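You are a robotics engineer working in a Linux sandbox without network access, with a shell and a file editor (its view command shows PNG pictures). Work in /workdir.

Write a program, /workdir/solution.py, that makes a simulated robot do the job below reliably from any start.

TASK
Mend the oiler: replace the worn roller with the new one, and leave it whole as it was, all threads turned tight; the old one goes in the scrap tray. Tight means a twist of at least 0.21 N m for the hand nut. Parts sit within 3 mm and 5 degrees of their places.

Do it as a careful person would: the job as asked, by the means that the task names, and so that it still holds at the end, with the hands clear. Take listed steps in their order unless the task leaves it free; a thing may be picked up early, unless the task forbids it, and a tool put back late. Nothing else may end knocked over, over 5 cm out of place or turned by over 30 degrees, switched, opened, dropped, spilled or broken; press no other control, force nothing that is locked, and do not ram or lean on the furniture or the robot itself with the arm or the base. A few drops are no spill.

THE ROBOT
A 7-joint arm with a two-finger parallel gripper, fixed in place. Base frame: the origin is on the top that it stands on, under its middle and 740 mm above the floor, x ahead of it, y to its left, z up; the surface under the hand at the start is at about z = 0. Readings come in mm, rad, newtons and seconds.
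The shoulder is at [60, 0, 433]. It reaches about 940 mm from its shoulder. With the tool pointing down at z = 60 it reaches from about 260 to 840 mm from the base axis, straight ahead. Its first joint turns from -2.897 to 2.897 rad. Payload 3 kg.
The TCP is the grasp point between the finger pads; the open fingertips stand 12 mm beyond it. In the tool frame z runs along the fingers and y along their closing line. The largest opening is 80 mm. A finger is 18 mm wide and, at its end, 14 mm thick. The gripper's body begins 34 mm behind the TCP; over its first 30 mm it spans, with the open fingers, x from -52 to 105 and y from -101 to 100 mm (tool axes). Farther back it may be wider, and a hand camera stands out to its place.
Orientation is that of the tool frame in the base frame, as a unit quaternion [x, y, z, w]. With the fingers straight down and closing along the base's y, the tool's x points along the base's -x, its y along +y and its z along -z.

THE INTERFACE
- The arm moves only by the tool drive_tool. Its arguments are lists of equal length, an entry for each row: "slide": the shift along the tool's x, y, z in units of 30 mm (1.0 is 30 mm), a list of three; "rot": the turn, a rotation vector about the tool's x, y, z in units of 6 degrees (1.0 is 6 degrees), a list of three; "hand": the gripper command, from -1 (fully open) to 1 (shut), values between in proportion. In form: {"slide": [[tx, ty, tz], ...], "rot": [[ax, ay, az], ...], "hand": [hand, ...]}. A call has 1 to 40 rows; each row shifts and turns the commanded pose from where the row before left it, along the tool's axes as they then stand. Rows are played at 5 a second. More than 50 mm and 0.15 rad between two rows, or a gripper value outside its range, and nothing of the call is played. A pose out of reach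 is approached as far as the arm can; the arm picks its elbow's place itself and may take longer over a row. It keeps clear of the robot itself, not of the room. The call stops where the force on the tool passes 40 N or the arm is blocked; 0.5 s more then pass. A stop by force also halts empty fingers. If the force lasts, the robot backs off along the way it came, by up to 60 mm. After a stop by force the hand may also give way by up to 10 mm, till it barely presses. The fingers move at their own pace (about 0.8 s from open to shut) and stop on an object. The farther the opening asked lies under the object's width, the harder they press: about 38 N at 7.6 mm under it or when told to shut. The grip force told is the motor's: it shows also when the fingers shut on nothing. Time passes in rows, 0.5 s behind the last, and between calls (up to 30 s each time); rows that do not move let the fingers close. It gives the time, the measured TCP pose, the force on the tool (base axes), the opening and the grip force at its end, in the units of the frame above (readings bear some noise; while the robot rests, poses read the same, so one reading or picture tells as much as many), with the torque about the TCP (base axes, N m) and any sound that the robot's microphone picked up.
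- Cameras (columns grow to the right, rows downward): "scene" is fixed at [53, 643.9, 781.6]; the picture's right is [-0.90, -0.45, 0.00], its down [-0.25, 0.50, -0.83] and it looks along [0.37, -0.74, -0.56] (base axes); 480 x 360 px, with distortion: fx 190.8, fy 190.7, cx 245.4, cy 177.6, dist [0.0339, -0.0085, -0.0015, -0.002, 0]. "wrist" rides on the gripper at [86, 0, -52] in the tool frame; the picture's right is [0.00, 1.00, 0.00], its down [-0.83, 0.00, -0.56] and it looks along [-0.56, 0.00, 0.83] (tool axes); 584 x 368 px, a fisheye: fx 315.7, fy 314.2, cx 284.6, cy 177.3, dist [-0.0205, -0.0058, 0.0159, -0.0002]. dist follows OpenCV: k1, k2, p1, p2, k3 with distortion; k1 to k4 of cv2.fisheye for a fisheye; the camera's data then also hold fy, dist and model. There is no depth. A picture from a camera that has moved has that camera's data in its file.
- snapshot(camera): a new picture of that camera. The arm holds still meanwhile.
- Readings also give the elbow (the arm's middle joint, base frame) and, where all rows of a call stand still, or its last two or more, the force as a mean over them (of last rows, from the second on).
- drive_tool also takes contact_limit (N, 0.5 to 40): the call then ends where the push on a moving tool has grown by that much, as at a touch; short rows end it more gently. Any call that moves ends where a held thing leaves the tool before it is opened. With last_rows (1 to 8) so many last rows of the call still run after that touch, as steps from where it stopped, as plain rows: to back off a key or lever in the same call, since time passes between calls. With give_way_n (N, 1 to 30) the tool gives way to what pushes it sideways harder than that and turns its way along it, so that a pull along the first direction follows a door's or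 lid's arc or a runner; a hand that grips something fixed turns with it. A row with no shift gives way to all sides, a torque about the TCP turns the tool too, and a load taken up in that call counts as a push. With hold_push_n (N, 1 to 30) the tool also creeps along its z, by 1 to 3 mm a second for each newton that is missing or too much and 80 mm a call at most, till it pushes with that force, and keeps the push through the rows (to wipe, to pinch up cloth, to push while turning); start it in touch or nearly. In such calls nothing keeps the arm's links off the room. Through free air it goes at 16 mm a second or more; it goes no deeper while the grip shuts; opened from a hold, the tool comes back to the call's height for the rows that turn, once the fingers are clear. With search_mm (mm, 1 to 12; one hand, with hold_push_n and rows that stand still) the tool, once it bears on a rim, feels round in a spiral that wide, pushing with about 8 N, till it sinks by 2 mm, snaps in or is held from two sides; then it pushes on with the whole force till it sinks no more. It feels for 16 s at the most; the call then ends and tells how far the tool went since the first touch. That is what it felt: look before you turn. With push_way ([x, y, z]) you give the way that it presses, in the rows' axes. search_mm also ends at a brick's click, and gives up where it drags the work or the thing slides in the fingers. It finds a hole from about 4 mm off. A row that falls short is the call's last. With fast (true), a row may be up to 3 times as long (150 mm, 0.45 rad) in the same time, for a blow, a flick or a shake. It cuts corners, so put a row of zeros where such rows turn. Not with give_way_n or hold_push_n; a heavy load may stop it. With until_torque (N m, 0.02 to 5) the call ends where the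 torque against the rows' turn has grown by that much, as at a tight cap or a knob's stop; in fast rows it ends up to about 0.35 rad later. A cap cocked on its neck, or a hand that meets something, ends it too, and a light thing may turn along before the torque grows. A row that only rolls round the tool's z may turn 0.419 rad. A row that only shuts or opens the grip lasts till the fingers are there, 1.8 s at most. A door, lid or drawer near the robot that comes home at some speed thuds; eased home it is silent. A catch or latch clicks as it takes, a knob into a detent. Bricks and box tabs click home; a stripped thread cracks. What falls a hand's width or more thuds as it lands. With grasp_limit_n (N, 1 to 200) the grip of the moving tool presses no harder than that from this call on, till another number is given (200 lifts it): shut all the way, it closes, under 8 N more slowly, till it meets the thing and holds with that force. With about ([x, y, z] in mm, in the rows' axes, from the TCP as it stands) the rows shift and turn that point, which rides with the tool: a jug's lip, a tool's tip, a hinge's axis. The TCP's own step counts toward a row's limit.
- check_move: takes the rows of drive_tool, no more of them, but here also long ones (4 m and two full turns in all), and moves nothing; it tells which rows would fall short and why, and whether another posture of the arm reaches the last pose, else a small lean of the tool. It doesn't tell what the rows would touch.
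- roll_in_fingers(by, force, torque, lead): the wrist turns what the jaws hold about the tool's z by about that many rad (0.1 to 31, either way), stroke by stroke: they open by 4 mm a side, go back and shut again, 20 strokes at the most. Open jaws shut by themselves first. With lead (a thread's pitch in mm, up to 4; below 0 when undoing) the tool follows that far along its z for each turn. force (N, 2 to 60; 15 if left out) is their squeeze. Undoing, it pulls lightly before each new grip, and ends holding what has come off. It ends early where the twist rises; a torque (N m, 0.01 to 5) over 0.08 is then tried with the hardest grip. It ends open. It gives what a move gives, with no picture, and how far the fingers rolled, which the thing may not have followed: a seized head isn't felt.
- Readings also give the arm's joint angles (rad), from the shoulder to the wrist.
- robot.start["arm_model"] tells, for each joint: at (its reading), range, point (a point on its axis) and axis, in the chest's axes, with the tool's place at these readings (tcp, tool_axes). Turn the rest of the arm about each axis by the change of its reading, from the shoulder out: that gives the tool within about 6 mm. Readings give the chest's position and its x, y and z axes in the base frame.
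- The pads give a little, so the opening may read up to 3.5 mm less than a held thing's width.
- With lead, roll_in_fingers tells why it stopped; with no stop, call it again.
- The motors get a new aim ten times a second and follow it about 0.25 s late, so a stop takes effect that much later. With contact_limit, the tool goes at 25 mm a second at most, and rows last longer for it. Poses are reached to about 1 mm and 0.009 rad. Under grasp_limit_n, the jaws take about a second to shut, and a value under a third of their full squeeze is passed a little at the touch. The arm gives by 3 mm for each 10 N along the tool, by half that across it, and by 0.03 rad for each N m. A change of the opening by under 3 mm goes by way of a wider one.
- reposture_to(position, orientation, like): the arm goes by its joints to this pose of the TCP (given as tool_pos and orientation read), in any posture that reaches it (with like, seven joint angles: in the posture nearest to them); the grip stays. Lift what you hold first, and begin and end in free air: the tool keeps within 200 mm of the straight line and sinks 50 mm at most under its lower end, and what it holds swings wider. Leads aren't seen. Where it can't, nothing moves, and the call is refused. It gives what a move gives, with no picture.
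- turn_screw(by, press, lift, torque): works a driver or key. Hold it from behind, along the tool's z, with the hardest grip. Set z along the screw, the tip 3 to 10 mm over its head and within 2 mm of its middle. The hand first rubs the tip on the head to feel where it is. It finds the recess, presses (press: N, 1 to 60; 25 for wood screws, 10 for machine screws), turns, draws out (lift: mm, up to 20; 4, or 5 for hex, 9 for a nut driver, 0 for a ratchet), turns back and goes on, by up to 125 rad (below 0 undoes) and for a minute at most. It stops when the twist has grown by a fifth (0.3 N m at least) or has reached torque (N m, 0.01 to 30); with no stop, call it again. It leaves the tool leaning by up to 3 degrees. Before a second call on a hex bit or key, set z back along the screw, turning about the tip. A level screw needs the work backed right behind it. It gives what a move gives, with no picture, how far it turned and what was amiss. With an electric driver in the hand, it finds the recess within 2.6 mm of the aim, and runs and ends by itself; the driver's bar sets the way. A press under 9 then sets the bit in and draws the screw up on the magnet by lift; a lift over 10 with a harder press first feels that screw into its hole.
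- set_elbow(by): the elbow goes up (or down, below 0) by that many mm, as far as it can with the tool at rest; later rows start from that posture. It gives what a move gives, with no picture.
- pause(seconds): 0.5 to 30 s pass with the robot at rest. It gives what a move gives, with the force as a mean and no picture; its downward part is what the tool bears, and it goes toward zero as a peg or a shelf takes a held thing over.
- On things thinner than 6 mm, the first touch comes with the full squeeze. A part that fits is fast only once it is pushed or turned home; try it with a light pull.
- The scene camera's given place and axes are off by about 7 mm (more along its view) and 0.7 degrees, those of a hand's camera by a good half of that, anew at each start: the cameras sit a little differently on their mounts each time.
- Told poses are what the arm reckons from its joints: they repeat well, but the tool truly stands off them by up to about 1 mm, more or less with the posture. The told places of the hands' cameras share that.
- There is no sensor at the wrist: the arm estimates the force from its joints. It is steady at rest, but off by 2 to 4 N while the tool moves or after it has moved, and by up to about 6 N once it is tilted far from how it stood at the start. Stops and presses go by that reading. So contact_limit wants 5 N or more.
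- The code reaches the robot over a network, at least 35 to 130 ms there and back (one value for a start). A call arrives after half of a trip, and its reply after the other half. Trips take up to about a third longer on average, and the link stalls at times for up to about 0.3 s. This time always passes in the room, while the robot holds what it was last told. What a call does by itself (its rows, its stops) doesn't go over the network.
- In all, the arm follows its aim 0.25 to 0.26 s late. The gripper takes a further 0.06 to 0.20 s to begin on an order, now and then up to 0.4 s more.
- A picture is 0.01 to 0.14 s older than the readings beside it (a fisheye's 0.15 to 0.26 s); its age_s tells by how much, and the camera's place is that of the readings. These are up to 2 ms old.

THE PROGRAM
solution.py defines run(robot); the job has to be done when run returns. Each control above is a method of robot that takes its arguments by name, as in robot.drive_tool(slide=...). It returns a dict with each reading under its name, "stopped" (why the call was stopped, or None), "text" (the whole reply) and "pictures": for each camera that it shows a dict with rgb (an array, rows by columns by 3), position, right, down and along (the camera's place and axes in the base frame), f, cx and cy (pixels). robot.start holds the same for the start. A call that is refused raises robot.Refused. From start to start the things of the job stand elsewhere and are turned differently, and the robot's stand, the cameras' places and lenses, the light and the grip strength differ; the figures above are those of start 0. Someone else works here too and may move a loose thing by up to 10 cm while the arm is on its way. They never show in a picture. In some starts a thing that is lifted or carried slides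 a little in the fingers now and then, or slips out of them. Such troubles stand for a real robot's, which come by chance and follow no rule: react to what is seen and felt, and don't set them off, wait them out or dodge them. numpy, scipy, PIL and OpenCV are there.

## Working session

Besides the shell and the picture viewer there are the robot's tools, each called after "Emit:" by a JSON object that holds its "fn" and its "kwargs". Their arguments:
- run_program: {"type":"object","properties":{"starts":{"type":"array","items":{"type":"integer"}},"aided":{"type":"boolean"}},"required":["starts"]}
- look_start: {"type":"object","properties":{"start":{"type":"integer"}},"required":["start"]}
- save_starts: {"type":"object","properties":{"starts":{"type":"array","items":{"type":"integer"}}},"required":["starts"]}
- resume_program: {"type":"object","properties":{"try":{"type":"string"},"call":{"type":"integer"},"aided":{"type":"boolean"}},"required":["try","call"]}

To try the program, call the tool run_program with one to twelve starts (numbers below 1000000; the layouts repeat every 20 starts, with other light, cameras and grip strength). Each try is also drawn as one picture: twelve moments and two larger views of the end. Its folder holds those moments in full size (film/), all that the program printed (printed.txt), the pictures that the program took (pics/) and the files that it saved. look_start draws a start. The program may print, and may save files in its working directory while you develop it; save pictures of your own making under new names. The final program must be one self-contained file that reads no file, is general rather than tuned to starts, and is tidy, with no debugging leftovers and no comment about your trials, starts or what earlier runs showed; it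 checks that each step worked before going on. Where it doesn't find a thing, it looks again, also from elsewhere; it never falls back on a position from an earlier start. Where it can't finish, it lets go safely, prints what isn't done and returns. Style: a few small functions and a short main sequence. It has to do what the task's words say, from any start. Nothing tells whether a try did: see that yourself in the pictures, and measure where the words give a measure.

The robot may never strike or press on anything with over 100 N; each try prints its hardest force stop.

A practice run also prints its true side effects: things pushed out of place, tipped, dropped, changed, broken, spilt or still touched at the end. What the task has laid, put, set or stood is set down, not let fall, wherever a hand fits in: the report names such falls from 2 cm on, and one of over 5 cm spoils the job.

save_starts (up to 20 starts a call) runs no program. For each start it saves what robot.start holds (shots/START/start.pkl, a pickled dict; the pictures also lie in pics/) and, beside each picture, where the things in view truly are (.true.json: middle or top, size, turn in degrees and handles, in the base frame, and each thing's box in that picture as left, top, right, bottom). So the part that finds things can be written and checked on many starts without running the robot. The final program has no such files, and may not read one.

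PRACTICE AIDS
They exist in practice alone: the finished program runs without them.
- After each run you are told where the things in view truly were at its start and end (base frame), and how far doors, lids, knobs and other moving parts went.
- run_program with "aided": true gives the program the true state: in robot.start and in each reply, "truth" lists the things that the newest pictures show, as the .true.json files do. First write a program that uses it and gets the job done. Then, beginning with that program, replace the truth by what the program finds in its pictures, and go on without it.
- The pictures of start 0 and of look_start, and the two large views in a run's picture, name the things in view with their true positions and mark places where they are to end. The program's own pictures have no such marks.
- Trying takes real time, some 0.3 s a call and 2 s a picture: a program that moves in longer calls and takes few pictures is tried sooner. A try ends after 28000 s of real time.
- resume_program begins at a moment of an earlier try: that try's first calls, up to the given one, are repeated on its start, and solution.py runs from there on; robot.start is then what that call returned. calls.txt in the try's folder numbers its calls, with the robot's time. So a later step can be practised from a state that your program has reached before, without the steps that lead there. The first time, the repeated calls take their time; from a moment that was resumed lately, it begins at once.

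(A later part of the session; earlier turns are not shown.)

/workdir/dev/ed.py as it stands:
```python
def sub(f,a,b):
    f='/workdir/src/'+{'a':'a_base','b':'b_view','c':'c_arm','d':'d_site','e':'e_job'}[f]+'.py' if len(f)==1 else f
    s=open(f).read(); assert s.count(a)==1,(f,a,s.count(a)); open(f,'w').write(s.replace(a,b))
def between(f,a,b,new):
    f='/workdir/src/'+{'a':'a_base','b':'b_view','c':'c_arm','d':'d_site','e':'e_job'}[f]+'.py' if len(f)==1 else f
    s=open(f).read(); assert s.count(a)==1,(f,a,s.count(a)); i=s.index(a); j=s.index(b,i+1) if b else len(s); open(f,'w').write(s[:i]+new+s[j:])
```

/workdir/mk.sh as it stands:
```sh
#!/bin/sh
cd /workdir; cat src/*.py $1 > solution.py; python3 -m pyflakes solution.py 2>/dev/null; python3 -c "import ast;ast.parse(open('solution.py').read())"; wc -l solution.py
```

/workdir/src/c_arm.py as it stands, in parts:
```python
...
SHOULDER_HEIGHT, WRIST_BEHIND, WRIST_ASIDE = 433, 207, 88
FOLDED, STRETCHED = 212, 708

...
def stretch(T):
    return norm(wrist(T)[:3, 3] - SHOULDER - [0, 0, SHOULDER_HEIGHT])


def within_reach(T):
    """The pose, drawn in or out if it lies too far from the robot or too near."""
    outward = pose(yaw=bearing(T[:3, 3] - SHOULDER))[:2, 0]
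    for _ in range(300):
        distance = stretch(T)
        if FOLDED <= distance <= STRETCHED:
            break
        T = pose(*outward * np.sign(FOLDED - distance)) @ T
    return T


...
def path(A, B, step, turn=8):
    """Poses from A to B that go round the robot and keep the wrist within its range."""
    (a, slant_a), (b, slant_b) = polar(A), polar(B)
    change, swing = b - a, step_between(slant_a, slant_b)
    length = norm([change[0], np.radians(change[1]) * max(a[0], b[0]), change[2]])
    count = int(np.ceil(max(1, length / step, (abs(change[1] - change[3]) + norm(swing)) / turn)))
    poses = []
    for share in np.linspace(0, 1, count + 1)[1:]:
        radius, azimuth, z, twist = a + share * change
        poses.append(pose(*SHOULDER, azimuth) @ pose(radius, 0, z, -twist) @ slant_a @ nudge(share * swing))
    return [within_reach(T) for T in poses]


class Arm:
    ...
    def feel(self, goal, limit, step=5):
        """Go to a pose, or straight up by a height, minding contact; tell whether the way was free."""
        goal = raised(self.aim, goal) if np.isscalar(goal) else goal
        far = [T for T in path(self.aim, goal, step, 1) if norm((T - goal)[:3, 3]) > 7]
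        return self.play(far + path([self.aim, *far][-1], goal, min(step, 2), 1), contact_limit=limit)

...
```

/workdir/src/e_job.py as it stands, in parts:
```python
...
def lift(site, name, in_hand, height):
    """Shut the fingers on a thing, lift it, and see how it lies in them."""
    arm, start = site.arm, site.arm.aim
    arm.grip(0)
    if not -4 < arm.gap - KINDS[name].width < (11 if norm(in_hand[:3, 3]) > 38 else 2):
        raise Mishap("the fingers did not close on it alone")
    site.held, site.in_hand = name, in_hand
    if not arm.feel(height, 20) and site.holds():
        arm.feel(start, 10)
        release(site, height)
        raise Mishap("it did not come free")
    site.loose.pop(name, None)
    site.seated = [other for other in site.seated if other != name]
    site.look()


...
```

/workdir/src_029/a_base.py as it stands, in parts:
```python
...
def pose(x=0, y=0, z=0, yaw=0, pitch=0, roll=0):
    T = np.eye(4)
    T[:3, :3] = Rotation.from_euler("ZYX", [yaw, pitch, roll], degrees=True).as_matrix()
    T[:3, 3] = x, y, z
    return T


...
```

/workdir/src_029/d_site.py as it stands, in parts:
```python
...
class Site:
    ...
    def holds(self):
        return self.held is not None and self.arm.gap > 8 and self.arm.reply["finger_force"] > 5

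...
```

```bash
cd /workdir/dev; python3 - <<'E'
from ed import *
sub('e','if not arm.feel(height, 20) and site.holds():','if not arm.feel(height, 35) and site.holds():')
E
cd ..; ./mk.sh dev/debug.py
```

```text
1426 solution.py
```

Emit:
{"fn": "run_program", "kwargs": {"starts": [120,121,122,123,124,125,126,127,128,129,130,131], "aided": true}}

```text
start 120: the program ran to its end; ended at 966 s after 529 calls; force stops 0; side effects: none; picture: runs/030_start120/film.png
truly, at the start (base frame, mm): new roller middle [508.0, -51.0, 21.0], turned 158.0 degrees; pressure roller middle [456.0, -180.0, 79.0], turned -45.0 degrees; oil bar middle [456.0, -180.0, 126.0], turned -45.0 degrees; hand nut middle [400.0, -124.0, 122.0], turned -45.0 degrees; hand nut middle [513.0, -237.0, 122.0], turned -45.0 degrees; worn roller middle [456.0, -180.0, 37.0], turned -45.0 degrees; scrap tray top [714.0, -311.0, 4.0], turned -48.0 degrees; pawl middle [275.0, -389.0, 14.0], turned -44.0 degrees; scrap tray middle [714.0, -311.0, 18.0], turned -48.0 degrees
truly, at the end (base frame, mm): new roller middle [456.0, -180.0, 37.0], turned 135.0 degrees; pressure roller middle [456.0, -180.0, 79.0], turned -45.0 degrees; oil bar middle [457.0, -181.0, 126.0], turned -45.0 degrees; hand nut middle [400.0, -124.0, 121.0], turned -137.0 degrees; hand nut middle [513.0, -237.0, 121.0], turned 9.0 degrees; worn roller middle [714.0, -312.0, 25.0], turned 132.0 degrees; scrap tray top [714.0, -311.0, 4.0], turned -48.0 degrees; pawl middle [275.0, -389.0, 14.0], turned -44.0 degrees; leaflet middle [758.0, -30.0, 133.0], turned -40.0 degrees; scrap tray middle [714.0, -311.0, 18.0], turned -48.0 degrees
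The oiler is mended.
END real 984 cpu 79

start 121: the program ran to its end; ended at 852 s after 461 calls; force stops 0; side effects: none; picture: runs/030_start121/film.png
truly, at the start (base frame, mm): new roller middle [327.0, 144.0, 21.0], turned -44.0 degrees; pressure roller middle [550.0, 145.0, 79.0], turned 0.0 degrees; oil bar middle [550.0, 145.0, 126.0], turned 0.0 degrees; hand nut middle [470.0, 145.0, 122.0], turned 0.0 degrees; hand nut middle [630.0, 145.0, 122.0], turned 0.0 degrees; worn roller middle [550.0, 145.0, 37.0], turned 0.0 degrees; scrap tray top [825.0, 235.0, 4.0], turned -3.0 degrees; pawl middle [569.0, -130.0, 14.0], turned 1.0 degrees
truly, at the end (base frame, mm): new roller middle [550.0, 145.0, 37.0], turned -180.0 degrees; pressure roller middle [550.0, 145.0, 79.0], turned 0.0 degrees; oil bar middle [550.0, 144.0, 126.0], turned 0.0 degrees; hand nut middle [470.0, 145.0, 121.0], turned 30.0 degrees; hand nut middle [630.0, 145.0, 121.0], turned -144.0 degrees; worn roller middle [814.0, 235.0, 25.0], turned 177.0 degrees; scrap tray top [825.0, 235.0, 4.0], turned -3.0 degrees; pawl middle [569.0, -130.0, 14.0], turned 1.0 degrees; scrap tray middle [825.0, 235.0, 18.0], turned -3.0 degrees
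The oiler is mended.
END real 877 cpu 51

start 122: the program ran to its end; ended at 911 s after 482 calls; force stops 0; side effects: none; picture: runs/030_start122/film.png
truly, at the start (base frame, mm): new roller middle [649.0, 154.0, 21.0], turned 57.0 degrees; pressure roller middle [527.0, 251.0, 79.0], turned -135.0 degrees; oil bar middle [527.0, 251.0, 126.0], turned -135.0 degrees; hand nut middle [583.0, 307.0, 122.0], turned -135.0 degrees; hand nut middle [470.0, 194.0, 122.0], turned -135.0 degrees; worn roller middle [527.0, 251.0, 37.0], turned -135.0 degrees; scrap tray top [396.0, -7.0, 4.0], turned -138.0 degrees; pawl middle [319.0, 432.0, 14.0], turned -134.0 degrees
truly, at the end (base frame, mm): new roller middle [527.0, 251.0, 37.0], turned 45.0 degrees; pressure roller middle [526.0, 251.0, 79.0], turned -135.0 degrees; oil bar middle [527.0, 251.0, 126.0], turned -135.0 degrees; hand nut middle [583.0, 307.0, 121.0], turned -48.0 degrees; hand nut middle [470.0, 194.0, 121.0], turned -68.0 degrees; worn roller middle [395.0, -7.0, 25.0], turned -138.0 degrees; scrap tray top [396.0, -7.0, 4.0], turned -138.0 degrees; scrap tray middle [396.0, -7.0, 18.0], turned -138.0 degrees; leaflet middle [813.0, 46.0, 133.0], turned -146.0 degrees; pawl middle [319.0, 432.0, 14.0], turned -134.0 degrees
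The oiler is mended.
END real 966 cpu 58

start 123: the program ran to its end; ended at 1104 s after 526 calls; force stops 0; side effects: none; picture: runs/030_start123/film.png
truly, at the start (base frame, mm): new roller middle [77.0, -232.0, 21.0], turned -56.0 degrees; pressure roller middle [95.0, -550.0, 79.0], turned -90.0 degrees; oil bar middle [95.0, -550.0, 126.0], turned -90.0 degrees; hand nut middle [95.0, -470.0, 122.0], turned -90.0 degrees; hand nut middle [95.0, -630.0, 122.0], turned -90.0 degrees; worn roller middle [95.0, -550.0, 37.0], turned -90.0 degrees; scrap tray top [185.0, -825.0, 4.0], turned -93.0 degrees; pawl middle [-180.0, -570.0, 14.0], turned -89.0 degrees
truly, at the end (base frame, mm): new roller middle [95.0, -549.0, 37.0], turned -90.0 degrees; pressure roller middle [95.0, -549.0, 79.0], turned -90.0 degrees; oil bar middle [95.0, -550.0, 126.0], turned -90.0 degrees; hand nut middle [95.0, -470.0, 121.0], turned -128.0 degrees; hand nut middle [95.0, -630.0, 121.0], turned -42.0 degrees; worn roller middle [185.0, -815.0, 25.0], turned -93.0 degrees; scrap tray top [185.0, -825.0, 4.0], turned -93.0 degrees; pawl middle [-180.0, -570.0, 14.0], turned -89.0 degrees; leaflet middle [429.0, -574.0, 133.0], turned -95.0 degrees; scrap tray middle [185.0, -825.0, 18.0], turned -93.0 degrees
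The oiler is mended.
END real 1069 cpu 61

start 124: the program ran to its end; ended at 866 s after 454 calls; force stops 0; side effects: none; picture: runs/030_start124/film.png
truly, at the start (base frame, mm): new roller middle [432.0, 82.0, 21.0], turned -116.0 degrees; pressure roller middle [500.0, 245.0, 79.0], turned 0.0 degrees; oil bar middle [500.0, 245.0, 126.0], turned 0.0 degrees; hand nut middle [420.0, 245.0, 122.0], turned 0.0 degrees; hand nut middle [580.0, 245.0, 122.0], turned 0.0 degrees; worn roller middle [500.0, 245.0, 37.0], turned 0.0 degrees; scrap tray top [775.0, 335.0, 4.0], turned -3.0 degrees; pawl middle [519.0, -30.0, 14.0], turned 1.0 degrees
truly, at the end (base frame, mm): new roller middle [500.0, 245.0, 37.0], turned -180.0 degrees; pressure roller middle [501.0, 245.0, 79.0], turned 0.0 degrees; oil bar middle [501.0, 245.0, 126.0], turned 0.0 degrees; hand nut middle [420.0, 245.0, 121.0], turned -54.0 degrees; hand nut middle [580.0, 245.0, 121.0], turned 36.0 degrees; worn roller middle [765.0, 335.0, 25.0], turned 177.0 degrees; scrap tray top [775.0, 335.0, 4.0], turned -3.0 degrees; pawl middle [519.0, -30.0, 14.0], turned 1.0 degrees; scrap tray middle [775.0, 335.0, 18.0], turned -3.0 degrees
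The oiler is mended.
END real 888 cpu 50

start 125: the program ran to its end; ended at 841 s after 452 calls; force stops 0; side effects: none; picture: runs/030_start125/film.png
truly, at the start (base frame, mm): new roller middle [383.0, 73.0, 21.0], turned -90.0 degrees; pressure roller middle [491.0, -216.0, 79.0], turned -45.0 degrees; oil bar middle [491.0, -216.0, 126.0], turned -45.0 degrees; hand nut middle [435.0, -159.0, 122.0], turned -45.0 degrees; hand nut middle [548.0, -272.0, 122.0], turned -45.0 degrees; worn roller middle [491.0, -216.0, 37.0], turned -45.0 degrees; scrap tray top [750.0, -346.0, 4.0], turned -48.0 degrees; pawl middle [311.0, -424.0, 14.0], turned -44.0 degrees
truly, at the end (base frame, mm): new roller middle [492.0, -215.0, 37.0], turned -45.0 degrees; pressure roller middle [491.0, -215.0, 79.0], turned -45.0 degrees; oil bar middle [492.0, -216.0, 126.0], turned -45.0 degrees; hand nut middle [435.0, -159.0, 121.0], turned -160.0 degrees; hand nut middle [548.0, -272.0, 121.0], turned -60.0 degrees; worn roller middle [750.0, -346.0, 25.0], turned 132.0 degrees; scrap tray top [750.0, -347.0, 4.0], turned -48.0 degrees; pawl middle [311.0, -424.0, 14.0], turned -44.0 degrees; leaflet middle [804.0, -68.0, 133.0], turned -39.0 degrees; scrap tray middle [750.0, -347.0, 18.0], turned -48.0 degrees
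The oiler is mended.
END real 855 cpu 46

start 126: the program ran to its end; ended at 1569 s after 725 calls; force stops 4, the hardest at 40 N; side effects: none; picture: runs/030_start126/film.png
truly, at the start (base frame, mm): new roller middle [284.0, 287.0, 21.0], turned 50.0 degrees; pressure roller middle [500.0, 245.0, 79.0], turned 0.0 degrees; oil bar middle [500.0, 245.0, 126.0], turned 0.0 degrees; hand nut middle [420.0, 245.0, 122.0], turned 0.0 degrees; hand nut middle [580.0, 245.0, 122.0], turned 0.0 degrees; worn roller middle [500.0, 245.0, 37.0], turned 0.0 degrees; scrap tray top [775.0, 335.0, 4.0], turned -3.0 degrees; pawl middle [519.0, -30.0, 14.0], turned 1.0 degrees
truly, at the end (base frame, mm): new roller middle [500.0, 245.0, 37.0], turned 0.0 degrees; pressure roller middle [500.0, 244.0, 79.0], turned 180.0 degrees; oil bar middle [501.0, 245.0, 126.0], turned 0.0 degrees; hand nut middle [420.0, 245.0, 121.0], turned -136.0 degrees; hand nut middle [580.0, 245.0, 121.0], turned 158.0 degrees; worn roller middle [772.0, 333.0, 25.0], turned 177.0 degrees; scrap tray top [775.0, 335.0, 4.0], turned -3.0 degrees; pawl middle [519.0, -30.0, 14.0], turned 1.0 degrees; leaflet middle [526.0, 571.0, 133.0], turned 6.0 degrees; scrap tray middle [775.0, 335.0, 18.0], turned -3.0 degrees
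The pressure roller: the arm was stopped on its way.
The pressure roller: it slipped out of the fingers.
The second nut: the fingers did not close on it alone.
The first nut: the arm was stopped on its way.
The first nut: the wrist was stopped in a turn.
The oiler is mended.
END real 1526 cpu 111

start 127: the program ran to its end; ended at 1146 s after 531 calls; force stops 0; side effects: none; picture: runs/030_start127/film.png
truly, at the start (base frame, mm): new roller middle [378.0, 247.0, 21.0], turned 102.0 degrees; pressure roller middle [550.0, 145.0, 79.0], turned 0.0 degrees; oil bar middle [550.0, 145.0, 126.0], turned 0.0 degrees; hand nut middle [470.0, 145.0, 122.0], turned 0.0 degrees; hand nut middle [630.0, 145.0, 122.0], turned 0.0 degrees; worn roller middle [550.0, 145.0, 37.0], turned 0.0 degrees; scrap tray top [825.0, 235.0, 4.0], turned -3.0 degrees; leaflet middle [489.0, 454.0, 133.0], turned 0.0 degrees
truly, at the end (base frame, mm): new roller middle [551.0, 144.0, 37.0], turned 180.0 degrees; pressure roller middle [550.0, 145.0, 79.0], turned 0.0 degrees; oil bar middle [550.0, 145.0, 126.0], turned 0.0 degrees; hand nut middle [470.0, 145.0, 121.0], turned -20.0 degrees; hand nut middle [630.0, 145.0, 121.0], turned 35.0 degrees; worn roller middle [809.0, 244.0, 25.0], turned 177.0 degrees; scrap tray top [825.0, 235.0, 4.0], turned -3.0 degrees; pawl middle [569.0, -130.0, 14.0], turned 1.0 degrees; leaflet middle [489.0, 454.0, 133.0], turned 0.0 degrees; scrap tray middle [825.0, 235.0, 18.0], turned -3.0 degrees
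The oiler is mended.
END real 1190 cpu 62

start 128: the program ran to its end; ended at 1068 s after 552 calls; force stops 0; side effects: none; picture: runs/030_start128/film.png
truly, at the start (base frame, mm): new roller middle [345.0, 361.0, 21.0], turned -24.0 degrees; pressure roller middle [550.0, 245.0, 79.0], turned 0.0 degrees; oil bar middle [550.0, 245.0, 126.0], turned 0.0 degrees; hand nut middle [470.0, 245.0, 122.0], turned 0.0 degrees; hand nut middle [630.0, 245.0, 122.0], turned 0.0 degrees; worn roller middle [550.0, 245.0, 37.0], turned 0.0 degrees; scrap tray top [825.0, 335.0, 4.0], turned -3.0 degrees; pawl middle [569.0, -30.0, 14.0], turned 1.0 degrees
truly, at the end (base frame, mm): new roller middle [551.0, 245.0, 37.0], turned 180.0 degrees; pressure roller middle [550.0, 245.0, 79.0], turned 0.0 degrees; oil bar middle [550.0, 245.0, 126.0], turned 0.0 degrees; hand nut middle [470.0, 245.0, 121.0], turned -69.0 degrees; hand nut middle [630.0, 245.0, 121.0], turned 31.0 degrees; worn roller middle [809.0, 326.0, 25.0], turned 177.0 degrees; scrap tray top [825.0, 334.0, 4.0], turned -3.0 degrees; leaflet middle [450.0, 563.0, 133.0], turned -4.0 degrees; scrap tray middle [825.0, 334.0, 18.0], turned -3.0 degrees
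The oil bar: the arm was stopped on its way.
The worn roller: the arm was stopped on its way.
The new roller: the new roller is not where it was.
The oiler is mended.
END real 1081 cpu 101

start 129: the program ran to its end; ended at 1135 s after 520 calls; force stops 1, the hardest at 40 N; side effects: none; picture: runs/030_start129/film.png
truly, at the start (base frame, mm): new roller middle [228.0, 683.0, 21.0], turned -17.0 degrees; pressure roller middle [245.0, 400.0, 79.0], turned -90.0 degrees; oil bar middle [245.0, 400.0, 126.0], turned -90.0 degrees; hand nut middle [245.0, 480.0, 122.0], turned -90.0 degrees; hand nut middle [245.0, 320.0, 122.0], turned -90.0 degrees; worn roller middle [245.0, 400.0, 37.0], turned -90.0 degrees; scrap tray top [335.0, 125.0, 4.0], turned -93.0 degrees; leaflet middle [520.0, 377.0, 133.0], turned -88.0 degrees
truly, at the end (base frame, mm): new roller middle [245.0, 400.0, 37.0], turned -90.0 degrees; pressure roller middle [245.0, 400.0, 79.0], turned -90.0 degrees; oil bar middle [245.0, 400.0, 126.0], turned -90.0 degrees; hand nut middle [245.0, 480.0, 121.0], turned -75.0 degrees; hand nut middle [245.0, 320.0, 121.0], turned -53.0 degrees; worn roller middle [335.0, 125.0, 25.0], turned -93.0 degrees; scrap tray top [335.0, 125.0, 4.0], turned -93.0 degrees; leaflet middle [520.0, 377.0, 133.0], turned -88.0 degrees; scrap tray middle [335.0, 125.0, 18.0], turned -93.0 degrees; pawl middle [-30.0, 380.0, 14.0], turned -89.0 degrees
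The oiler is mended.
END real 1207 cpu 51

start 130: the program ran to its end; ended at 1200 s after 601 calls; force stops 0; side effects: none; picture: runs/030_start130/film.png
truly, at the start (base frame, mm): new roller middle [341.0, 709.0, 21.0], turned 120.0 degrees; pressure roller middle [245.0, 400.0, 79.0], turned -90.0 degrees; oil bar middle [245.0, 400.0, 126.0], turned -90.0 degrees; hand nut middle [245.0, 480.0, 122.0], turned -90.0 degrees; hand nut middle [245.0, 320.0, 122.0], turned -90.0 degrees; worn roller middle [245.0, 400.0, 37.0], turned -90.0 degrees; scrap tray top [335.0, 125.0, 4.0], turned -93.0 degrees; pawl middle [-30.0, 380.0, 14.0], turned -89.0 degrees
truly, at the end (base frame, mm): new roller middle [245.0, 400.0, 37.0], turned 90.0 degrees; pressure roller middle [245.0, 400.0, 79.0], turned -90.0 degrees; oil bar middle [245.0, 399.0, 126.0], turned -90.0 degrees; hand nut middle [245.0, 480.0, 121.0], turned 123.0 degrees; hand nut middle [245.0, 320.0, 121.0], turned -48.0 degrees; worn roller middle [335.0, 125.0, 25.0], turned -93.0 degrees; scrap tray top [335.0, 125.0, 4.0], turned -93.0 degrees; scrap tray middle [335.0, 125.0, 18.0], turned -93.0 degrees; leaflet middle [613.0, 429.0, 133.0], turned -102.0 degrees; pawl middle [-30.0, 380.0, 14.0], turned -89.0 degrees
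The oil bar: the oil bar is not where it was.
The second nut: the arm was stopped on its way.
The oiler is mended.
END real 1206 cpu 90

start 131: the program ran to its end; ended at 299 s after 129 calls; force stops 0; side effects: none; picture: runs/030_start131/film.png
truly, at the start (base frame, mm): new roller middle [695.0, 139.0, 21.0], turned 64.0 degrees; pressure roller middle [385.0, 39.0, 79.0], turned -135.0 degrees; oil bar middle [385.0, 39.0, 126.0], turned -135.0 degrees; hand nut middle [442.0, 95.0, 122.0], turned -135.0 degrees; hand nut middle [329.0, -18.0, 122.0], turned -135.0 degrees; worn roller middle [385.0, 39.0, 37.0], turned -135.0 degrees; scrap tray top [255.0, -219.0, 4.0], turned -138.0 degrees; pawl middle [177.0, 219.0, 14.0], turned -134.0 degrees
truly, at the end (base frame, mm): new roller middle [695.0, 139.0, 21.0], turned 64.0 degrees; oil bar middle [385.0, 39.0, 126.0], turned -135.0 degrees; hand nut middle [442.0, 95.0, 122.0], turned -135.0 degrees; hand nut middle [329.0, -18.0, 122.0], turned -135.0 degrees; worn roller middle [385.0, 39.0, 37.0], turned -135.0 degrees; scrap tray top [255.0, -219.0, 4.0], turned -138.0 degrees; scrap tray middle [255.0, -219.0, 18.0], turned -138.0 degrees; leaflet middle [582.0, -249.0, 133.0], turned -127.0 degrees; pawl middle [177.0, 219.0, 14.0], turned -134.0 degrees
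The first nut: the hand met something on its way down.
The first nut: the hand met something on its way down.
The first nut: the hand met something on its way down.
The first nut: the hand met something on its way down.
The first nut: the hand met something on its way down.
The first nut: the hand met something on its way down.
The first nut: the hand met something on its way down.
The first nut: the hand met something on its way down.
Stopped: the first nut could not be dealt with. Not done: lay_aside first nut, lay_aside second nut, lay_aside oil bar, lay_aside pressure roller, scrap worn roller, fit new roller, fit pressure roller, fit oil bar, screw_on second nut, screw_on first nut
END real 274 cpu 23
```

```bash
cd /workdir/dev; python3 - <<'E'
from ed import *
sub('c','FOLDED, STRETCHED = 212, 708','FOLDED, CRAMPED, STRETCHED = 180, 215, 708')
sub('c','''def within_reach(T):''','''def within_reach(T, nearest=FOLDED):''')
sub('c','''        if FOLDED <= distance <= STRETCHED:
            break
        T = pose(*outward * np.sign(FOLDED - distance)) @ T''','''        if nearest <= distance <= STRETCHED:
            break
        T = pose(*outward * np.sign(nearest - distance)) @ T''')
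sub('c','''    return [within_reach(T) for T in poses]''','''    nearest = max(FOLDED, min(CRAMPED, stretch(A), stretch(B)) - 3)
    return [within_reach(T, nearest) for T in poses]''')
E
cd ..; grep -n "force on the tool pass\|40 N\|blocked" runs/030_start126/log.txt runs/030_start129/log.txt | cut -c1-230; grep -n "PRINT" runs/030_start126/log.txt; grep -h VERIFY runs/030_*/log.txt | cut -c1-110
```

```text
runs/030_start126/log.txt:558: 880.4 #443 roll_ n0 8 25 1.25 0.38 [580.2, 244.9, 129.6] F [-3.1, 1.6, 2.0] Tz 0.1 gap 27.1 35.4 the force on the tool passed its limit at 40 N (the readings are from after the stop); the  q37 -0.677
runs/030_start126/log.txt:778:1328.5 #626 roll_ n0 8 25 1.25 0.38 [420.3, 243.8, 130.0] F [0.9, 1.5, -1.7] Tz 0.24 gap 27.4 21.0 the force on the tool passed its limit at 40 N (the readings are from after the stop); the  q37 -0.30
runs/030_start126/log.txt:797:1383.2 #643 roll_ n0 8 25 1.25 0.38 [419.6, 246.5, 130.6] F [-4.1, 1.2, 1.1] Tz 0.26 gap 27.4 19.9 the force on the tool passed its limit at 40 N (the readings are from after the stop); the  q37 -0.29
runs/030_start126/log.txt:838:1476.5 #680 drive n3 [420.2, 244.8, 129.4] F [-0.2, -0.1, -0.1] Tz 0.24 gap 26.5 35.9 stopped in row 3: the force on the tool passed its limit at 40 N (the readings are from af  q37 0.098 -0.396  
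runs/030_start129/log.txt:459: 732.7 #358 roll_ n0 8 25 1.25 0.38 [244.9, 480.0, 129.5] F [-1.1, 0.5, 0.0] Tz 0.02 gap 27.2 23.5 the force on the tool passed its limit at 40 N (the readings are from after the stop); the  q37 -0.35
195:PRINT The pressure roller: the arm was stopped on its way.
344:PRINT The pressure roller: it slipped out of the fingers.
469:PRINT The second nut: the fingers did not close on it alone.
632:PRINT The first nut: the arm was stopped on its way.
839:PRINT The first nut: the wrist was stopped in a turn.
900:PRINT The oiler is mended.
   VERIFY [(121.0, 10.0)] [(121.0, 9.0)] -0.03 0.18 0.14
   VERIFY [(121.0, -136.0)] [(121.0, -137.0)] 0.15 0.32 0.13
   VERIFY [(121.0, -143.0)] [(121.0, -144.0)] -0.43 -0.21 -0.19
   VERIFY [(121.0, 31.0)] [(121.0, 30.0)] -0.13 -0.12 -0.18
   VERIFY [(121.0, -48.0)] [(121.0, -48.0)] -0.07 0.0 0.03
   VERIFY [(121.0, -68.0)] [(121.0, -68.0)] -0.12 -0.22 -0.1
   VERIFY [(121.0, -41.0)] [(121.0, -42.0)] -0.17 -0.12 0.09
   VERIFY [(121.0, -126.0)] [(121.0, -128.0)] -0.22 -0.2 -0.07
   VERIFY [(121.0, 37.0)] [(121.0, 36.0)] -0.05 0.52 0.01
   VERIFY [(121.0, -53.0)] [(121.0, -54.0)] 0.37 0.41 0.1
   VERIFY [(121.0, -59.0)] [(121.0, -60.0)] 0.1 -0.04 0.06
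   VERIFY [(121.0, -159.0)] [(121.0, -160.0)] 0.24 0.29 0.05
   VERIFY [(121.0, 159.0)] [(121.0, 158.0)] 0.33 0.16 0.21
   VERIFY [(121.0, -133.0)] [(121.0, -136.0)] 0.2 0.41 0.22
   VERIFY [(121.0, 36.0)] [(121.0, 35.0)] -0.65 -0.17 -0.26
   VERIFY [(121.0, -20.0)] [(121.0, -20.0)] -0.09 -0.28 -0.33
   VERIFY [(121.0, 33.0)] [(121.0, 31.0)] 0.03 0.53 0.02
   VERIFY [(121.0, -67.0)] [(121.0, -69.0)] -0.11 -0.15 0.0
   VERIFY [(121.0, -74.0)] [(121.0, -76.0)] 0.08 0.51 0.1
   VERIFY [(121.0, -51.0)] [(121.0, -53.0)] 0.03 0.34 0.03
   VERIFY [(121.0, 124.0)] [(121.0, 123.0)] -0.05 0.01 0.07
   VERIFY [(121.0, -47.0)] [(121.0, -48.0)] 0.12 0.16 -0.04
```

```bash
cd /workdir; f() { sed -n "$2p" runs/$1/log.txt | sed 's/  */ /g; s/(the readings.*q37/ q37/' | cut -c1-190; }; f 030_start126 455,472; echo ...;  f 030_start126 548,585; echo ...; f 030_start126 768,845 | grep -v "straddle\|n2 \[\|n1 \["
```

```text
 locate oiler [499.68 245.43 -2.02 -0.01 -0.03 0.03] moved [-0.2 0.84 -0.7 0.03 -0. -0.05] q 0.53
 locate BAR [500.41 245.35 134.55 0.12 0.4 0.7 ] moved [ 0.81 0. -0.44 0.67 0.43 0.13] q 0.9
 SEATED [ 0.81 0. -0.44 0.67 0.43 0.13]
 SEATED True
== persist ['second nut'] real 714
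== take ['second nut'] real 714
 710.4 #363 drive n19 [619.9, 24.7, 86.1] F [-0.7, 0.5, 0.1] Tz 0.15 gap 49.9 0.0 q37 -0.482 -0.476 [ 0.6 0.8 -0.5 2.1 0.8 0.5 -0.5] 
 711.7 #364 drive n1 [619.9, 24.7, 86.2] F [-0.8, 0.5, 0.0] Tz 0.12 gap 46.7 0.3 q37 -0.482 -0.476 
 PIC 57
 locate NUT [619.21 24.15 9.31 -1.16 -0.03 -0.02] moved [-0.79 -0.51 0.08 -0.03 -0. -1.19] q 0.91
 713.3 #366 drive n2 [619.4, 23.9, 81.5] F [-0.2, 0.2, -1.9] Tz 0.19 gap 46.7 0.1 q37 -0.476 -0.466 
 717.2 #367 drive n16 10 [619.5, 23.5, 16.0] F [-1.5, -0.2, 0.2] Tz 0.42 gap 46.7 0.2 q37 -0.368 -0.51 [ 0.5 0.9 -0.4 2. 0.8 0.4 -0.5] 
 718.4 #368 drive n1 [619.5, 23.6, 16.0] F [-1.4, -0.3, -0.2] Tz 0.4 gap 0.0 27.4 q37 -0.368 -0.51 
!! MISHAP in take : the fingers did not close on it alone
PRINT The second nut: the fingers did not close on it alone.
== recover ['second nut'] real 722
 719.6 #369 drive n1 [619.5, 23.6, 16.0] F [-1.3, 0.0, 0.2] Tz 0.41 gap 15.0 0.0 q37 -0.368 -0.51 
 727.3 #370 drive n35 25 [619.2, 23.8, 175.1] F [-2.7, -0.4, -0.6] Tz 0.27 gap 15.0 0.0 q37 -0.651 -0.365 [ 0.7 0.6 -0.7 2.1 0.6 0.6 -0.4] 
...
 843.3 #435 drive n8 [580.5, 244.4, 129.0] F [0.5, 4.6, 0.5] Tz 0.16 gap 27.4 20.9 q37 -0.532 -0.173 
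 844.3 #436 drive n1 [579.1, 244.5, 129.2] F [-0.6, 0.8, 1.7] Tz 0.17 gap 39.3 0.1 q37 -0.531 -0.171 
 846.7 #437 drive n9 15 [579.7, 245.1, 159.3] F [0.2, 2.0, -1.5] Tz 0.17 gap 39.3 0.0 q37 -0.578 -0.134 
 847.8 #438 drive n2 [579.8, 244.4, 158.8] F [-2.0, 1.2, 1.5] Tz 0.15 gap 39.3 0.1 q37 -0.466 -0.712 
== tighten ['second nut'] real 838
== straddle ['second nut'] real 838
 849.6 #439 drive n6 [579.8, 245.1, 160.0] F [-2.0, 0.5, -0.1] Tz 0.16 gap 39.3 0.0 q37 -0.382 -1.049 
 850.5 #440 drive n1 [579.7, 245.1, 159.9] F [-1.2, 1.4, 0.4] Tz 0.15 gap 39.3 0.1 q37 -0.382 -1.049 
 851.5 #441 drive n2 [579.6, 244.6, 151.1] F [-0.8, 0.0, -0.9] Tz 0.23 gap 39.3 0.0 q37 -0.368 -1.063 
 853.8 #442 drive n8 10 [579.5, 244.9, 129.5] F [-0.7, 1.5, 0.9] Tz 0.26 gap 39.3 0.0 q37 -0.337 -1.079 
 880.4 #443 roll_ n0 8 25 1.25 0.38 [580.2, 244.9, 129.6] F [-3.1, 1.6, 2.0] Tz 0.1 gap 27.1 35.4 the force on the tool passed its limit at 40 N  q37 -0.677 1.386 [ 1.1 0.8 -0.7 2. 0.8 0.6 1
 882.0 #444 drive n1 [580.2, 244.8, 129.6] F [-0.9, 1.9, 0.1] Tz 0.05 gap 39.1 0.1 q37 -0.677 1.386 
 884.4 #445 drive n9 15 [580.0, 244.8, 159.6] F [-1.0, 1.9, 0.3] Tz 0.28 gap 39.1 0.0 q37 -0.728 1.421 
 886.2 #446 drive n6 [580.2, 245.4, 159.9] F [-1.5, 1.8, 1.2] Tz 0.19 gap 39.1 0.0 q37 -0.349 -0.52 
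== straddle ['second nut'] real 874
 888.3 #447 drive n7 [580.0, 244.4, 159.6] F [-1.5, 0.3, -0.6] Tz 0.21 gap 39.1 0.1 q37 -0.232 -0.967 
 889.1 #448 drive n1 [580.0, 244.4, 159.6] F [-1.5, 0.0, -0.7] Tz 0.21 gap 39.1 0.1 q37 -0.232 -0.967 
 890.2 #449 drive n2 [580.0, 244.6, 150.7] F [-3.0, 1.0, -0.3] Tz 0.07 gap 39.1 0.0 q37 -0.232 -0.955 
 892.4 #450 drive n8 10 [579.9, 244.3, 128.2] F [0.8, 0.6, 1.0] Tz 0.13 gap 39.1 0.0 q37 -0.209 -0.965 
 893.7 #451 drive n1 [580.0, 244.0, 129.6] F [-1.2, -0.8, 3.4] Tz 0.3 gap 27.1 35.4 q37 -0.209 -0.965 
 895.1 #452 drive n4 [580.6, 244.0, 129.3] F [1.6, 0.7, 0.4] Tz 0.14 gap 26.5 34.6 q37 0.007 -2.002 
 896.7 #453 drive n1 [579.9, 244.6, 129.1] F [-2.1, 1.2, 0.1] Tz 0.05 gap 39.6 0.0 q37 0.005 -1.993 
 899.3 #454 drive n10 15 [579.8, 244.0, 158.8] F [-0.6, 0.2, -0.2] Tz 0.06 gap 39.6 0.2 q37 0.01 -1.991 
 900.8 #455 drive n4 [579.2, 244.2, 158.8] F [-0.5, 0.4, -0.9] Tz 0.18 gap 39.6 0.0 q37 -0.215 -0.96 
== straddle ['second nut'] real 884
 902.2 #456 drive n4 [580.1, 244.9, 158.9] F [-1.2, -1.0, -0.6] Tz 0.14 gap 39.6 0.1 q37 -0.22 -0.948 
 903.0 #457 drive n1 [580.1, 244.9, 158.9] F [-1.4, -1.0, -0.2] Tz 0.14 gap 39.6 0.1 q37 -0.22 -0.948 
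 904.1 #458 drive n2 [579.6, 244.3, 151.5] F [0.1, 2.4, 0.6] Tz 0.2 gap 39.6 0.0 q37 -0.215 -0.944 
 906.4 #459 drive n8 10 [579.8, 244.5, 129.4] F [-0.3, 1.3, 0.6] Tz 0.18 gap 39.6 0.0 q37 -0.194 -0.953 
 934.4 #460 roll_ n0 8 25 1.25 0.38 [580.1, 244.6, 130.3] F [0.3, 0.9, -0.8] Tz 0.25 gap 42.8 0.0 the twist at the wrist rose to the torque asked for q37 0.044 -1.215 [ 0.4 0.6 0. 2.1 -0. 0.
 935.8 #461 drive n1 [580.1, 244.6, 130.3] F [0.1, 1.0, -0.2] Tz 0.29 gap 38.6 0.1 q37 0.044 -1.215 
 938.2 #462 drive n9 15 [579.8, 244.5, 159.9] F [1.3, 0.5, -1.6] Tz 0.12 gap 38.6 0.1 q37 0.051 -1.215 
 939.3 #463 drive n2 [579.9, 244.3, 159.6] F [-0.2, -0.6, 0.4] Tz 0.24 gap 38.6 0.0 q37 -0.026 -0.838 
== straddle ['second nut'] real 916
 940.7 #464 drive n4 [580.1, 244.8, 159.6] F [-1.9, 0.3, -0.4] Tz 0.22 gap 38.6 0.0 q37 -0.03 -0.819 
 941.5 #465 drive n1 [580.1, 244.7, 159.7] F [-2.6, 0.1, -0.6] Tz 0.24 gap 38.6 0.0 q37 -0.03 -0.819 
 942.6 #466 drive n2 [579.8, 244.6, 151.0] F [-2.7, 1.6, -0.7] Tz 0.14 gap 38.6 0.1 q37 -0.035 -0.808 
 944.9 #467 drive n8 10 [579.6, 244.9, 129.3] F [-2.0, -0.7, -0.1] Tz 0.07 gap 38.6 0.0 q37 -0.031 -0.808 
...
1308.6 #618 drive n4 [420.0, 244.7, 129.4] F [-0.8, 1.1, 0.5] Tz 0.25 gap 26.5 35.0 q37 0.368 -1.562 
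1312.3 #620 drive n10 15 [420.2, 244.7, 158.7] F [-2.2, 2.5, -3.2] Tz 0.3 gap 39.6 0.0 q37 0.48 -1.642 
1313.5 #621 drive n3 [420.4, 244.9, 158.5] F [-0.9, 1.3, -0.2] Tz 0.25 gap 39.6 0.0 q37 0.332 -0.904 
1315.4 #622 drive n6 [419.3, 244.3, 159.3] F [-0.2, 1.3, -1.4] Tz 0.29 gap 39.6 0.1 q37 0.258 -0.583 
1319.5 #625 drive n8 10 [419.5, 244.4, 129.6] F [0.6, 1.4, -0.1] Tz 0.28 gap 39.6 0.1 q37 0.185 -0.527 
1328.5 #626 roll_ n0 8 25 1.25 0.38 [420.3, 243.8, 130.0] F [0.9, 1.5, -1.7] Tz 0.24 gap 27.4 21.0 the force on the tool passed its limit at 40 N  q37 -0.309 1.812 [ 1. 0.4 -0.3 2.6 0.5 0.2 
1331.9 #628 drive n9 15 [419.8, 243.4, 159.8] F [-0.4, 1.4, -1.3] Tz 0.1 gap 39.3 0.0 q37 -0.415 1.894 
1334.0 #629 drive n7 [419.5, 243.6, 159.8] F [-2.0, -0.5, -0.4] Tz 0.25 gap 39.3 0.0 q37 0.094 -0.407 
1335.8 #630 drive n6 [419.9, 244.5, 160.0] F [0.3, 3.5, 1.7] Tz 0.19 gap 39.3 0.1 q37 0.157 -0.677 
1340.0 #633 drive n8 10 [419.6, 244.7, 129.1] F [0.4, 2.3, -0.2] Tz 0.17 gap 39.3 0.0 q37 0.112 -0.641 
1342.8 #635 drive n4 [420.1, 244.6, 129.4] F [-1.2, -1.6, 5.3] Tz 0.09 gap 26.9 34.8 q37 0.304 -1.618 
1346.2 #637 drive n9 15 [419.8, 244.5, 158.6] F [0.2, 2.0, -2.1] Tz 0.13 gap 38.9 0.1 q37 0.407 -1.688 
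1347.5 #638 drive n3 [420.2, 244.2, 158.6] F [-1.5, 2.5, -1.5] Tz 0.04 gap 38.9 0.1 q37 0.251 -0.906 
1349.3 #639 drive n6 [419.3, 244.7, 158.9] F [-1.4, 2.4, 0.4] Tz 0.19 gap 38.9 0.0 q37 0.199 -0.642 
1353.5 #642 drive n8 10 [419.7, 244.4, 129.5] F [-1.7, 0.7, -1.5] Tz 0.23 gap 38.9 0.0 q37 0.143 -0.6 
1383.2 #643 roll_ n0 8 25 1.25 0.38 [419.6, 246.5, 130.6] F [-4.1, 1.2, 1.1] Tz 0.26 gap 27.4 19.9 the force on the tool passed its limit at 40 N  q37 -0.293 1.518 [ 1. 0.4 -0.3 2.6 0.5 0.2 
1387.2 #645 drive n9 15 [419.8, 246.3, 160.7] F [-1.2, 0.8, 0.2] Tz 0.05 gap 39.3 0.0 q37 -0.389 1.592 
1389.0 #646 drive n6 [419.3, 246.3, 160.2] F [0.2, 2.0, -0.1] Tz 0.07 gap 39.3 0.0 q37 0.07 -0.454 
1390.7 #647 drive n5 [420.0, 244.9, 159.5] F [-0.4, 1.5, -0.8] Tz 0.16 gap 39.3 0.0 q37 0.131 -0.696 
1394.8 #650 drive n8 10 [420.0, 244.2, 129.6] F [-2.1, 0.3, -0.1] Tz 0.04 gap 39.3 0.1 q37 0.08 -0.649 
1397.6 #652 drive n4 [421.1, 244.1, 129.9] F [3.5, 1.9, 1.5] Tz 0.22 gap 26.5 34.9 q37 0.284 -1.632 
1401.1 #654 drive n9 15 [419.6, 244.4, 159.7] F [-0.4, 2.7, -0.2] Tz 0.23 gap 39.6 0.0 q37 0.386 -1.7 
1402.3 #655 drive n3 [419.6, 244.1, 159.2] F [-2.2, 2.1, -1.0] Tz 0.19 gap 39.6 0.2 q37 0.23 -0.908 
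1404.2 #656 drive n6 [419.7, 244.4, 159.0] F [0.6, 0.6, -1.4] Tz 0.14 gap 39.6 0.0 q37 0.178 -0.653 
1408.3 #659 drive n8 10 [419.6, 244.5, 129.5] F [-2.1, 1.1, 0.1] Tz 0.16 gap 39.6 0.0 q37 0.127 -0.613 
1449.2 #660 roll_ n0 8 25 1.25 0.38 [420.2, 244.8, 131.0] F [-0.6, 1.1, -0.1] Tz 0.28 gap 42.8 0.2 the twist at the wrist rose to the torque asked for q37 0.126 -0.363 [ 0.4 0.4 0.1 2.6 -0.2
1453.2 #662 drive n10 15 [420.4, 245.1, 160.8] F [-1.8, 0.9, 0.3] Tz 0.37 gap 38.9 0.0 q37 0.178 -0.4 
1455.7 #664 drive n5 [419.2, 244.5, 159.2] F [-2.3, -0.5, -0.1] Tz 0.22 gap 38.9 0.1 q37 0.229 -0.62 
1459.8 #667 drive n8 10 [420.0, 244.4, 129.3] F [-1.9, 0.4, -2.8] Tz 0.22 gap 38.9 0.0 q37 0.164 -0.572 
1462.1 #669 drive n3 [420.3, 244.8, 129.4] F [-0.3, 0.1, -1.0] Tz 0.46 gap 26.7 34.9 q37 0.016 0.106 
1466.1 #671 drive n9 15 [419.8, 244.9, 159.9] F [0.4, 2.1, -1.1] Tz 0.15 gap 39.6 0.1 q37 0.024 0.11 
1467.3 #672 drive n3 [419.9, 244.6, 159.6] F [0.2, 1.8, -0.3] Tz 0.08 gap 39.6 0.1 q37 0.194 -0.656 
 PIC 75
1469.1 #674 drive n4 [419.7, 244.8, 159.6] F [0.4, -0.6, 0.7] Tz 0.06 gap 39.6 0.1 q37 0.19 -0.637 
1473.2 #677 drive n8 10 [419.9, 244.7, 128.9] F [-1.2, 0.9, 1.1] Tz 0.36 gap 39.6 0.1 q37 0.133 -0.593 
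1475.5 #679 drive n3 [420.2, 244.9, 129.2] F [-0.9, 1.9, 0.5] Tz 0.36 gap 26.9 35.1 q37 0.133 -0.592 
1476.5 #680 drive n3 [420.2, 244.8, 129.4] F [-0.2, -0.1, -0.1] Tz 0.24 gap 26.5 35.9 stopped in row 3: the force on the tool passed its limit at 40 N  q37 0.098 -0.396 
PRINT The first nut: the wrist was stopped in a turn.
== recover ['first nut'] real 1435
1480.8 #682 drive n13 25 [420.0, 244.8, 174.8] F [1.1, 0.8, -0.6] Tz 0.18 gap 41.4 0.1 q37 0.157 -0.438 [ 0.4 0.2 0.2 2.6 -0.1 0.3 -0.4] 
== off_seat ['first nut'] real 1438
1483.4 #684 drive n9 [421.2, 205.6, 224.1] F [-2.6, 0.4, -1.5] Tz 0.24 gap 41.4 0.1 q37 0.246 -1.468 
 PIC 76
```

```bash
cd /workdir; grep -h " roll_ " runs/02[3-9]_*/log.txt runs/030_*/log.txt | sed 's/.*gap [0-9.]* [0-9.]* //; s/q37.*//' | cut -c1-60 | sed 's/[0-9.]\+/N/g' | sort | uniq -c;  grep -c "roll_.*passed its limit" runs/02[3-9]_*/log.txt runs/030_*/log.txt | grep -v ":0"; grep -h "passed its limit" runs/02[3-9]_*/log.txt runs/030_*/log.txt | grep -v roll_ | cut -c1-130
```

```text
     42   
      1 the arm has no room for the strokes  
      5 the force on the tool passed its limit at N N (the readings
     88 the twist at the wrist rose to the torque asked for  
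runs/023_start51/log.txt:1
runs/030_start126/log.txt:3
runs/030_start129/log.txt:1
1740.7 #1102 drive n12 8 [409.4, 335.8, 27.2] F [0.8, 0.2, -3.7] Tz -0.25 gap 39.7 44.5 stopped in row 12: the force on the tool p
2010.8 #1279 drive n12 8 [430.8, 339.2, 55.2] F [1.7, 1.6, 5.8] Tz -0.23 gap 0.0 34.9 stopped in row 6: the force on the tool pass
 806.1 #436 drive n3 [619.0, -272.0, 130.3] F [0.6, -1.0, 0.3] Tz -0.12 gap 26.6 41.8 stopped in row 3: the force on the tool pass
 259.9 #154 drive n11 [630.2, 144.8, 136.8] F [-1.6, 2.8, -0.5] Tz -0.17 gap 27.0 40.8 stopped in row 10: the force on the tool pa
 279.7 #167 drive n11 [629.7, 145.1, 137.2] F [-1.6, 1.8, -0.4] Tz -0.01 gap 26.4 41.3 stopped in row 11: the force on the tool pa
 300.4 #180 drive n11 [629.9, 144.5, 137.2] F [-1.6, 3.5, -1.0] Tz -0.11 gap 27.0 40.4 stopped in row 11: the force on the tool pa
 515.5 #319 drive n13 [547.9, 592.6, 387.1] F [-1.3, 1.9, -0.9] Tz -0.06 gap 15.0 0.1 stopped in row 7: the force on the tool pass
 538.1 #336 drive n8 [393.2, 643.4, 325.0] F [0.7, 0.1, -0.9] Tz 0.26 gap 30.0 0.0 stopped in row 7: the force on the tool passed 
 557.7 #353 drive n8 [393.4, 646.4, 324.0] F [-0.8, -0.3, -0.4] Tz 0.26 gap 45.0 0.0 stopped in row 7: the force on the tool passe
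 577.0 #370 drive n8 [392.4, 643.8, 324.1] F [0.2, 0.7, -1.6] Tz 0.26 gap 60.0 0.0 stopped in row 7: the force on the tool passed 
 596.2 #387 drive n8 [392.3, 643.8, 324.5] F [-1.3, 0.8, -1.1] Tz 0.1 gap 75.0 0.0 stopped in row 7: the force on the tool passed 
 615.2 #404 drive n8 [394.2, 643.8, 325.3] F [-0.7, 2.1, -0.6] Tz 0.06 gap 80.0 0.1 stopped in row 7: the force on the tool passed
 634.1 #421 drive n8 [395.7, 643.3, 325.3] F [-0.2, -1.7, 1.1] Tz 0.13 gap 80.0 0.0 stopped in row 7: the force on the tool passed
 154.9 #92 drive n11 [477.4, 187.9, 135.9] F [0.2, -0.2, 0.5] Tz 0.02 gap 26.5 42.3 stopped in row 2: the force on the tool passed
 179.3 #105 drive n11 [477.3, 187.9, 135.6] F [-1.1, 0.3, 0.5] Tz -0.08 gap 26.6 42.3 stopped in row 2: the force on the tool pass
 203.6 #118 drive n11 [477.6, 187.6, 136.0] F [-2.4, 0.4, 0.9] Tz 0.0 gap 27.1 42.0 stopped in row 3: the force on the tool passed
 227.6 #131 drive n11 [477.7, 186.9, 135.6] F [-1.3, -0.1, 1.5] Tz -0.03 gap 26.9 41.5 stopped in row 3: the force on the tool pas
 251.7 #144 drive n11 [477.6, 187.2, 135.3] F [-1.1, 0.5, 1.4] Tz -0.04 gap 27.1 42.3 stopped in row 3: the force on the tool pass
 275.9 #157 drive n11 [477.5, 187.2, 135.5] F [0.0, 1.1, 0.0] Tz 0.05 gap 27.1 41.9 stopped in row 3: the force on the tool passed
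 299.9 #170 drive n11 [477.6, 187.3, 135.9] F [-2.8, 0.7, 0.3] Tz 0.0 gap 27.1 41.9 stopped in row 3: the force on the tool passed
 605.8 #390 drive n40 [-172.2, 646.4, 404.0] F [1.0, -1.2, -2.7] Tz 0.04 gap 60.1 0.1 stopped in row 17: the force on the tool pas
 609.6 #394 drive n33 [-167.1, 647.3, 414.7] F [-0.2, -0.1, -0.4] Tz 0.03 gap 74.9 0.0 stopped in row 3: the force on the tool pas
 613.4 #398 drive n32 [-156.6, 649.3, 424.6] F [0.6, 1.4, -2.9] Tz -0.08 gap 79.9 0.1 stopped in row 3: the force on the tool pass
 617.0 #402 drive n32 [-150.5, 650.1, 435.0] F [1.3, -2.3, -1.8] Tz 0.11 gap 79.9 0.1 stopped in row 3: the force on the tool pass
 733.3 #479 drive n10 [683.9, 269.2, 381.2] F [-0.8, -1.1, 2.8] Tz 0.09 gap 30.0 0.0 stopped in row 6: the force on the tool passe
 762.5 #507 drive n10 [683.6, 268.2, 380.3] F [0.6, 0.8, 0.4] Tz 0.02 gap 45.0 0.1 stopped in row 6: the force on the tool passed 
 273.8 #153 drive n11 [630.1, 144.4, 137.4] F [-1.9, 1.5, 1.1] Tz -0.01 gap 26.6 39.6 stopped in row 10: the force on the tool pas
 327.2 #184 drive n2 [516.2, 144.2, 141.1] F [-0.9, 2.5, -1.6] Tz 0.23 gap 59.3 0.0 stopped in row 2: the force on the tool passed
 534.4 #303 drive n1 [302.7, 397.9, 27.7] F [0.7, -0.9, 1.6] Tz 0.08 gap 39.5 39.8 stopped in row 1: the force on the tool passed 
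 495.0 #278 drive n12 20 [58.4, -204.3, 26.2] F [-1.3, -3.7, 1.0] Tz 0.02 gap 39.8 34.9 stopped in row 1: the force on the tool pa
 495.8 #279 drive n1 10 [58.3, -204.2, 26.0] F [-3.1, -1.0, -0.6] Tz -0.01 gap 39.8 35.9 stopped in row 1: the force on the tool p
 355.8 #208 drive n12 8 [375.0, 84.6, 27.6] F [-0.9, 1.0, -5.7] Tz 0.09 gap 39.7 41.0 stopped in row 12: the force on the tool pas
1476.5 #680 drive n3 [420.2, 244.8, 129.4] F [-0.2, -0.1, -0.1] Tz 0.24 gap 26.5 35.9 stopped in row 3: the force on the tool pass
```

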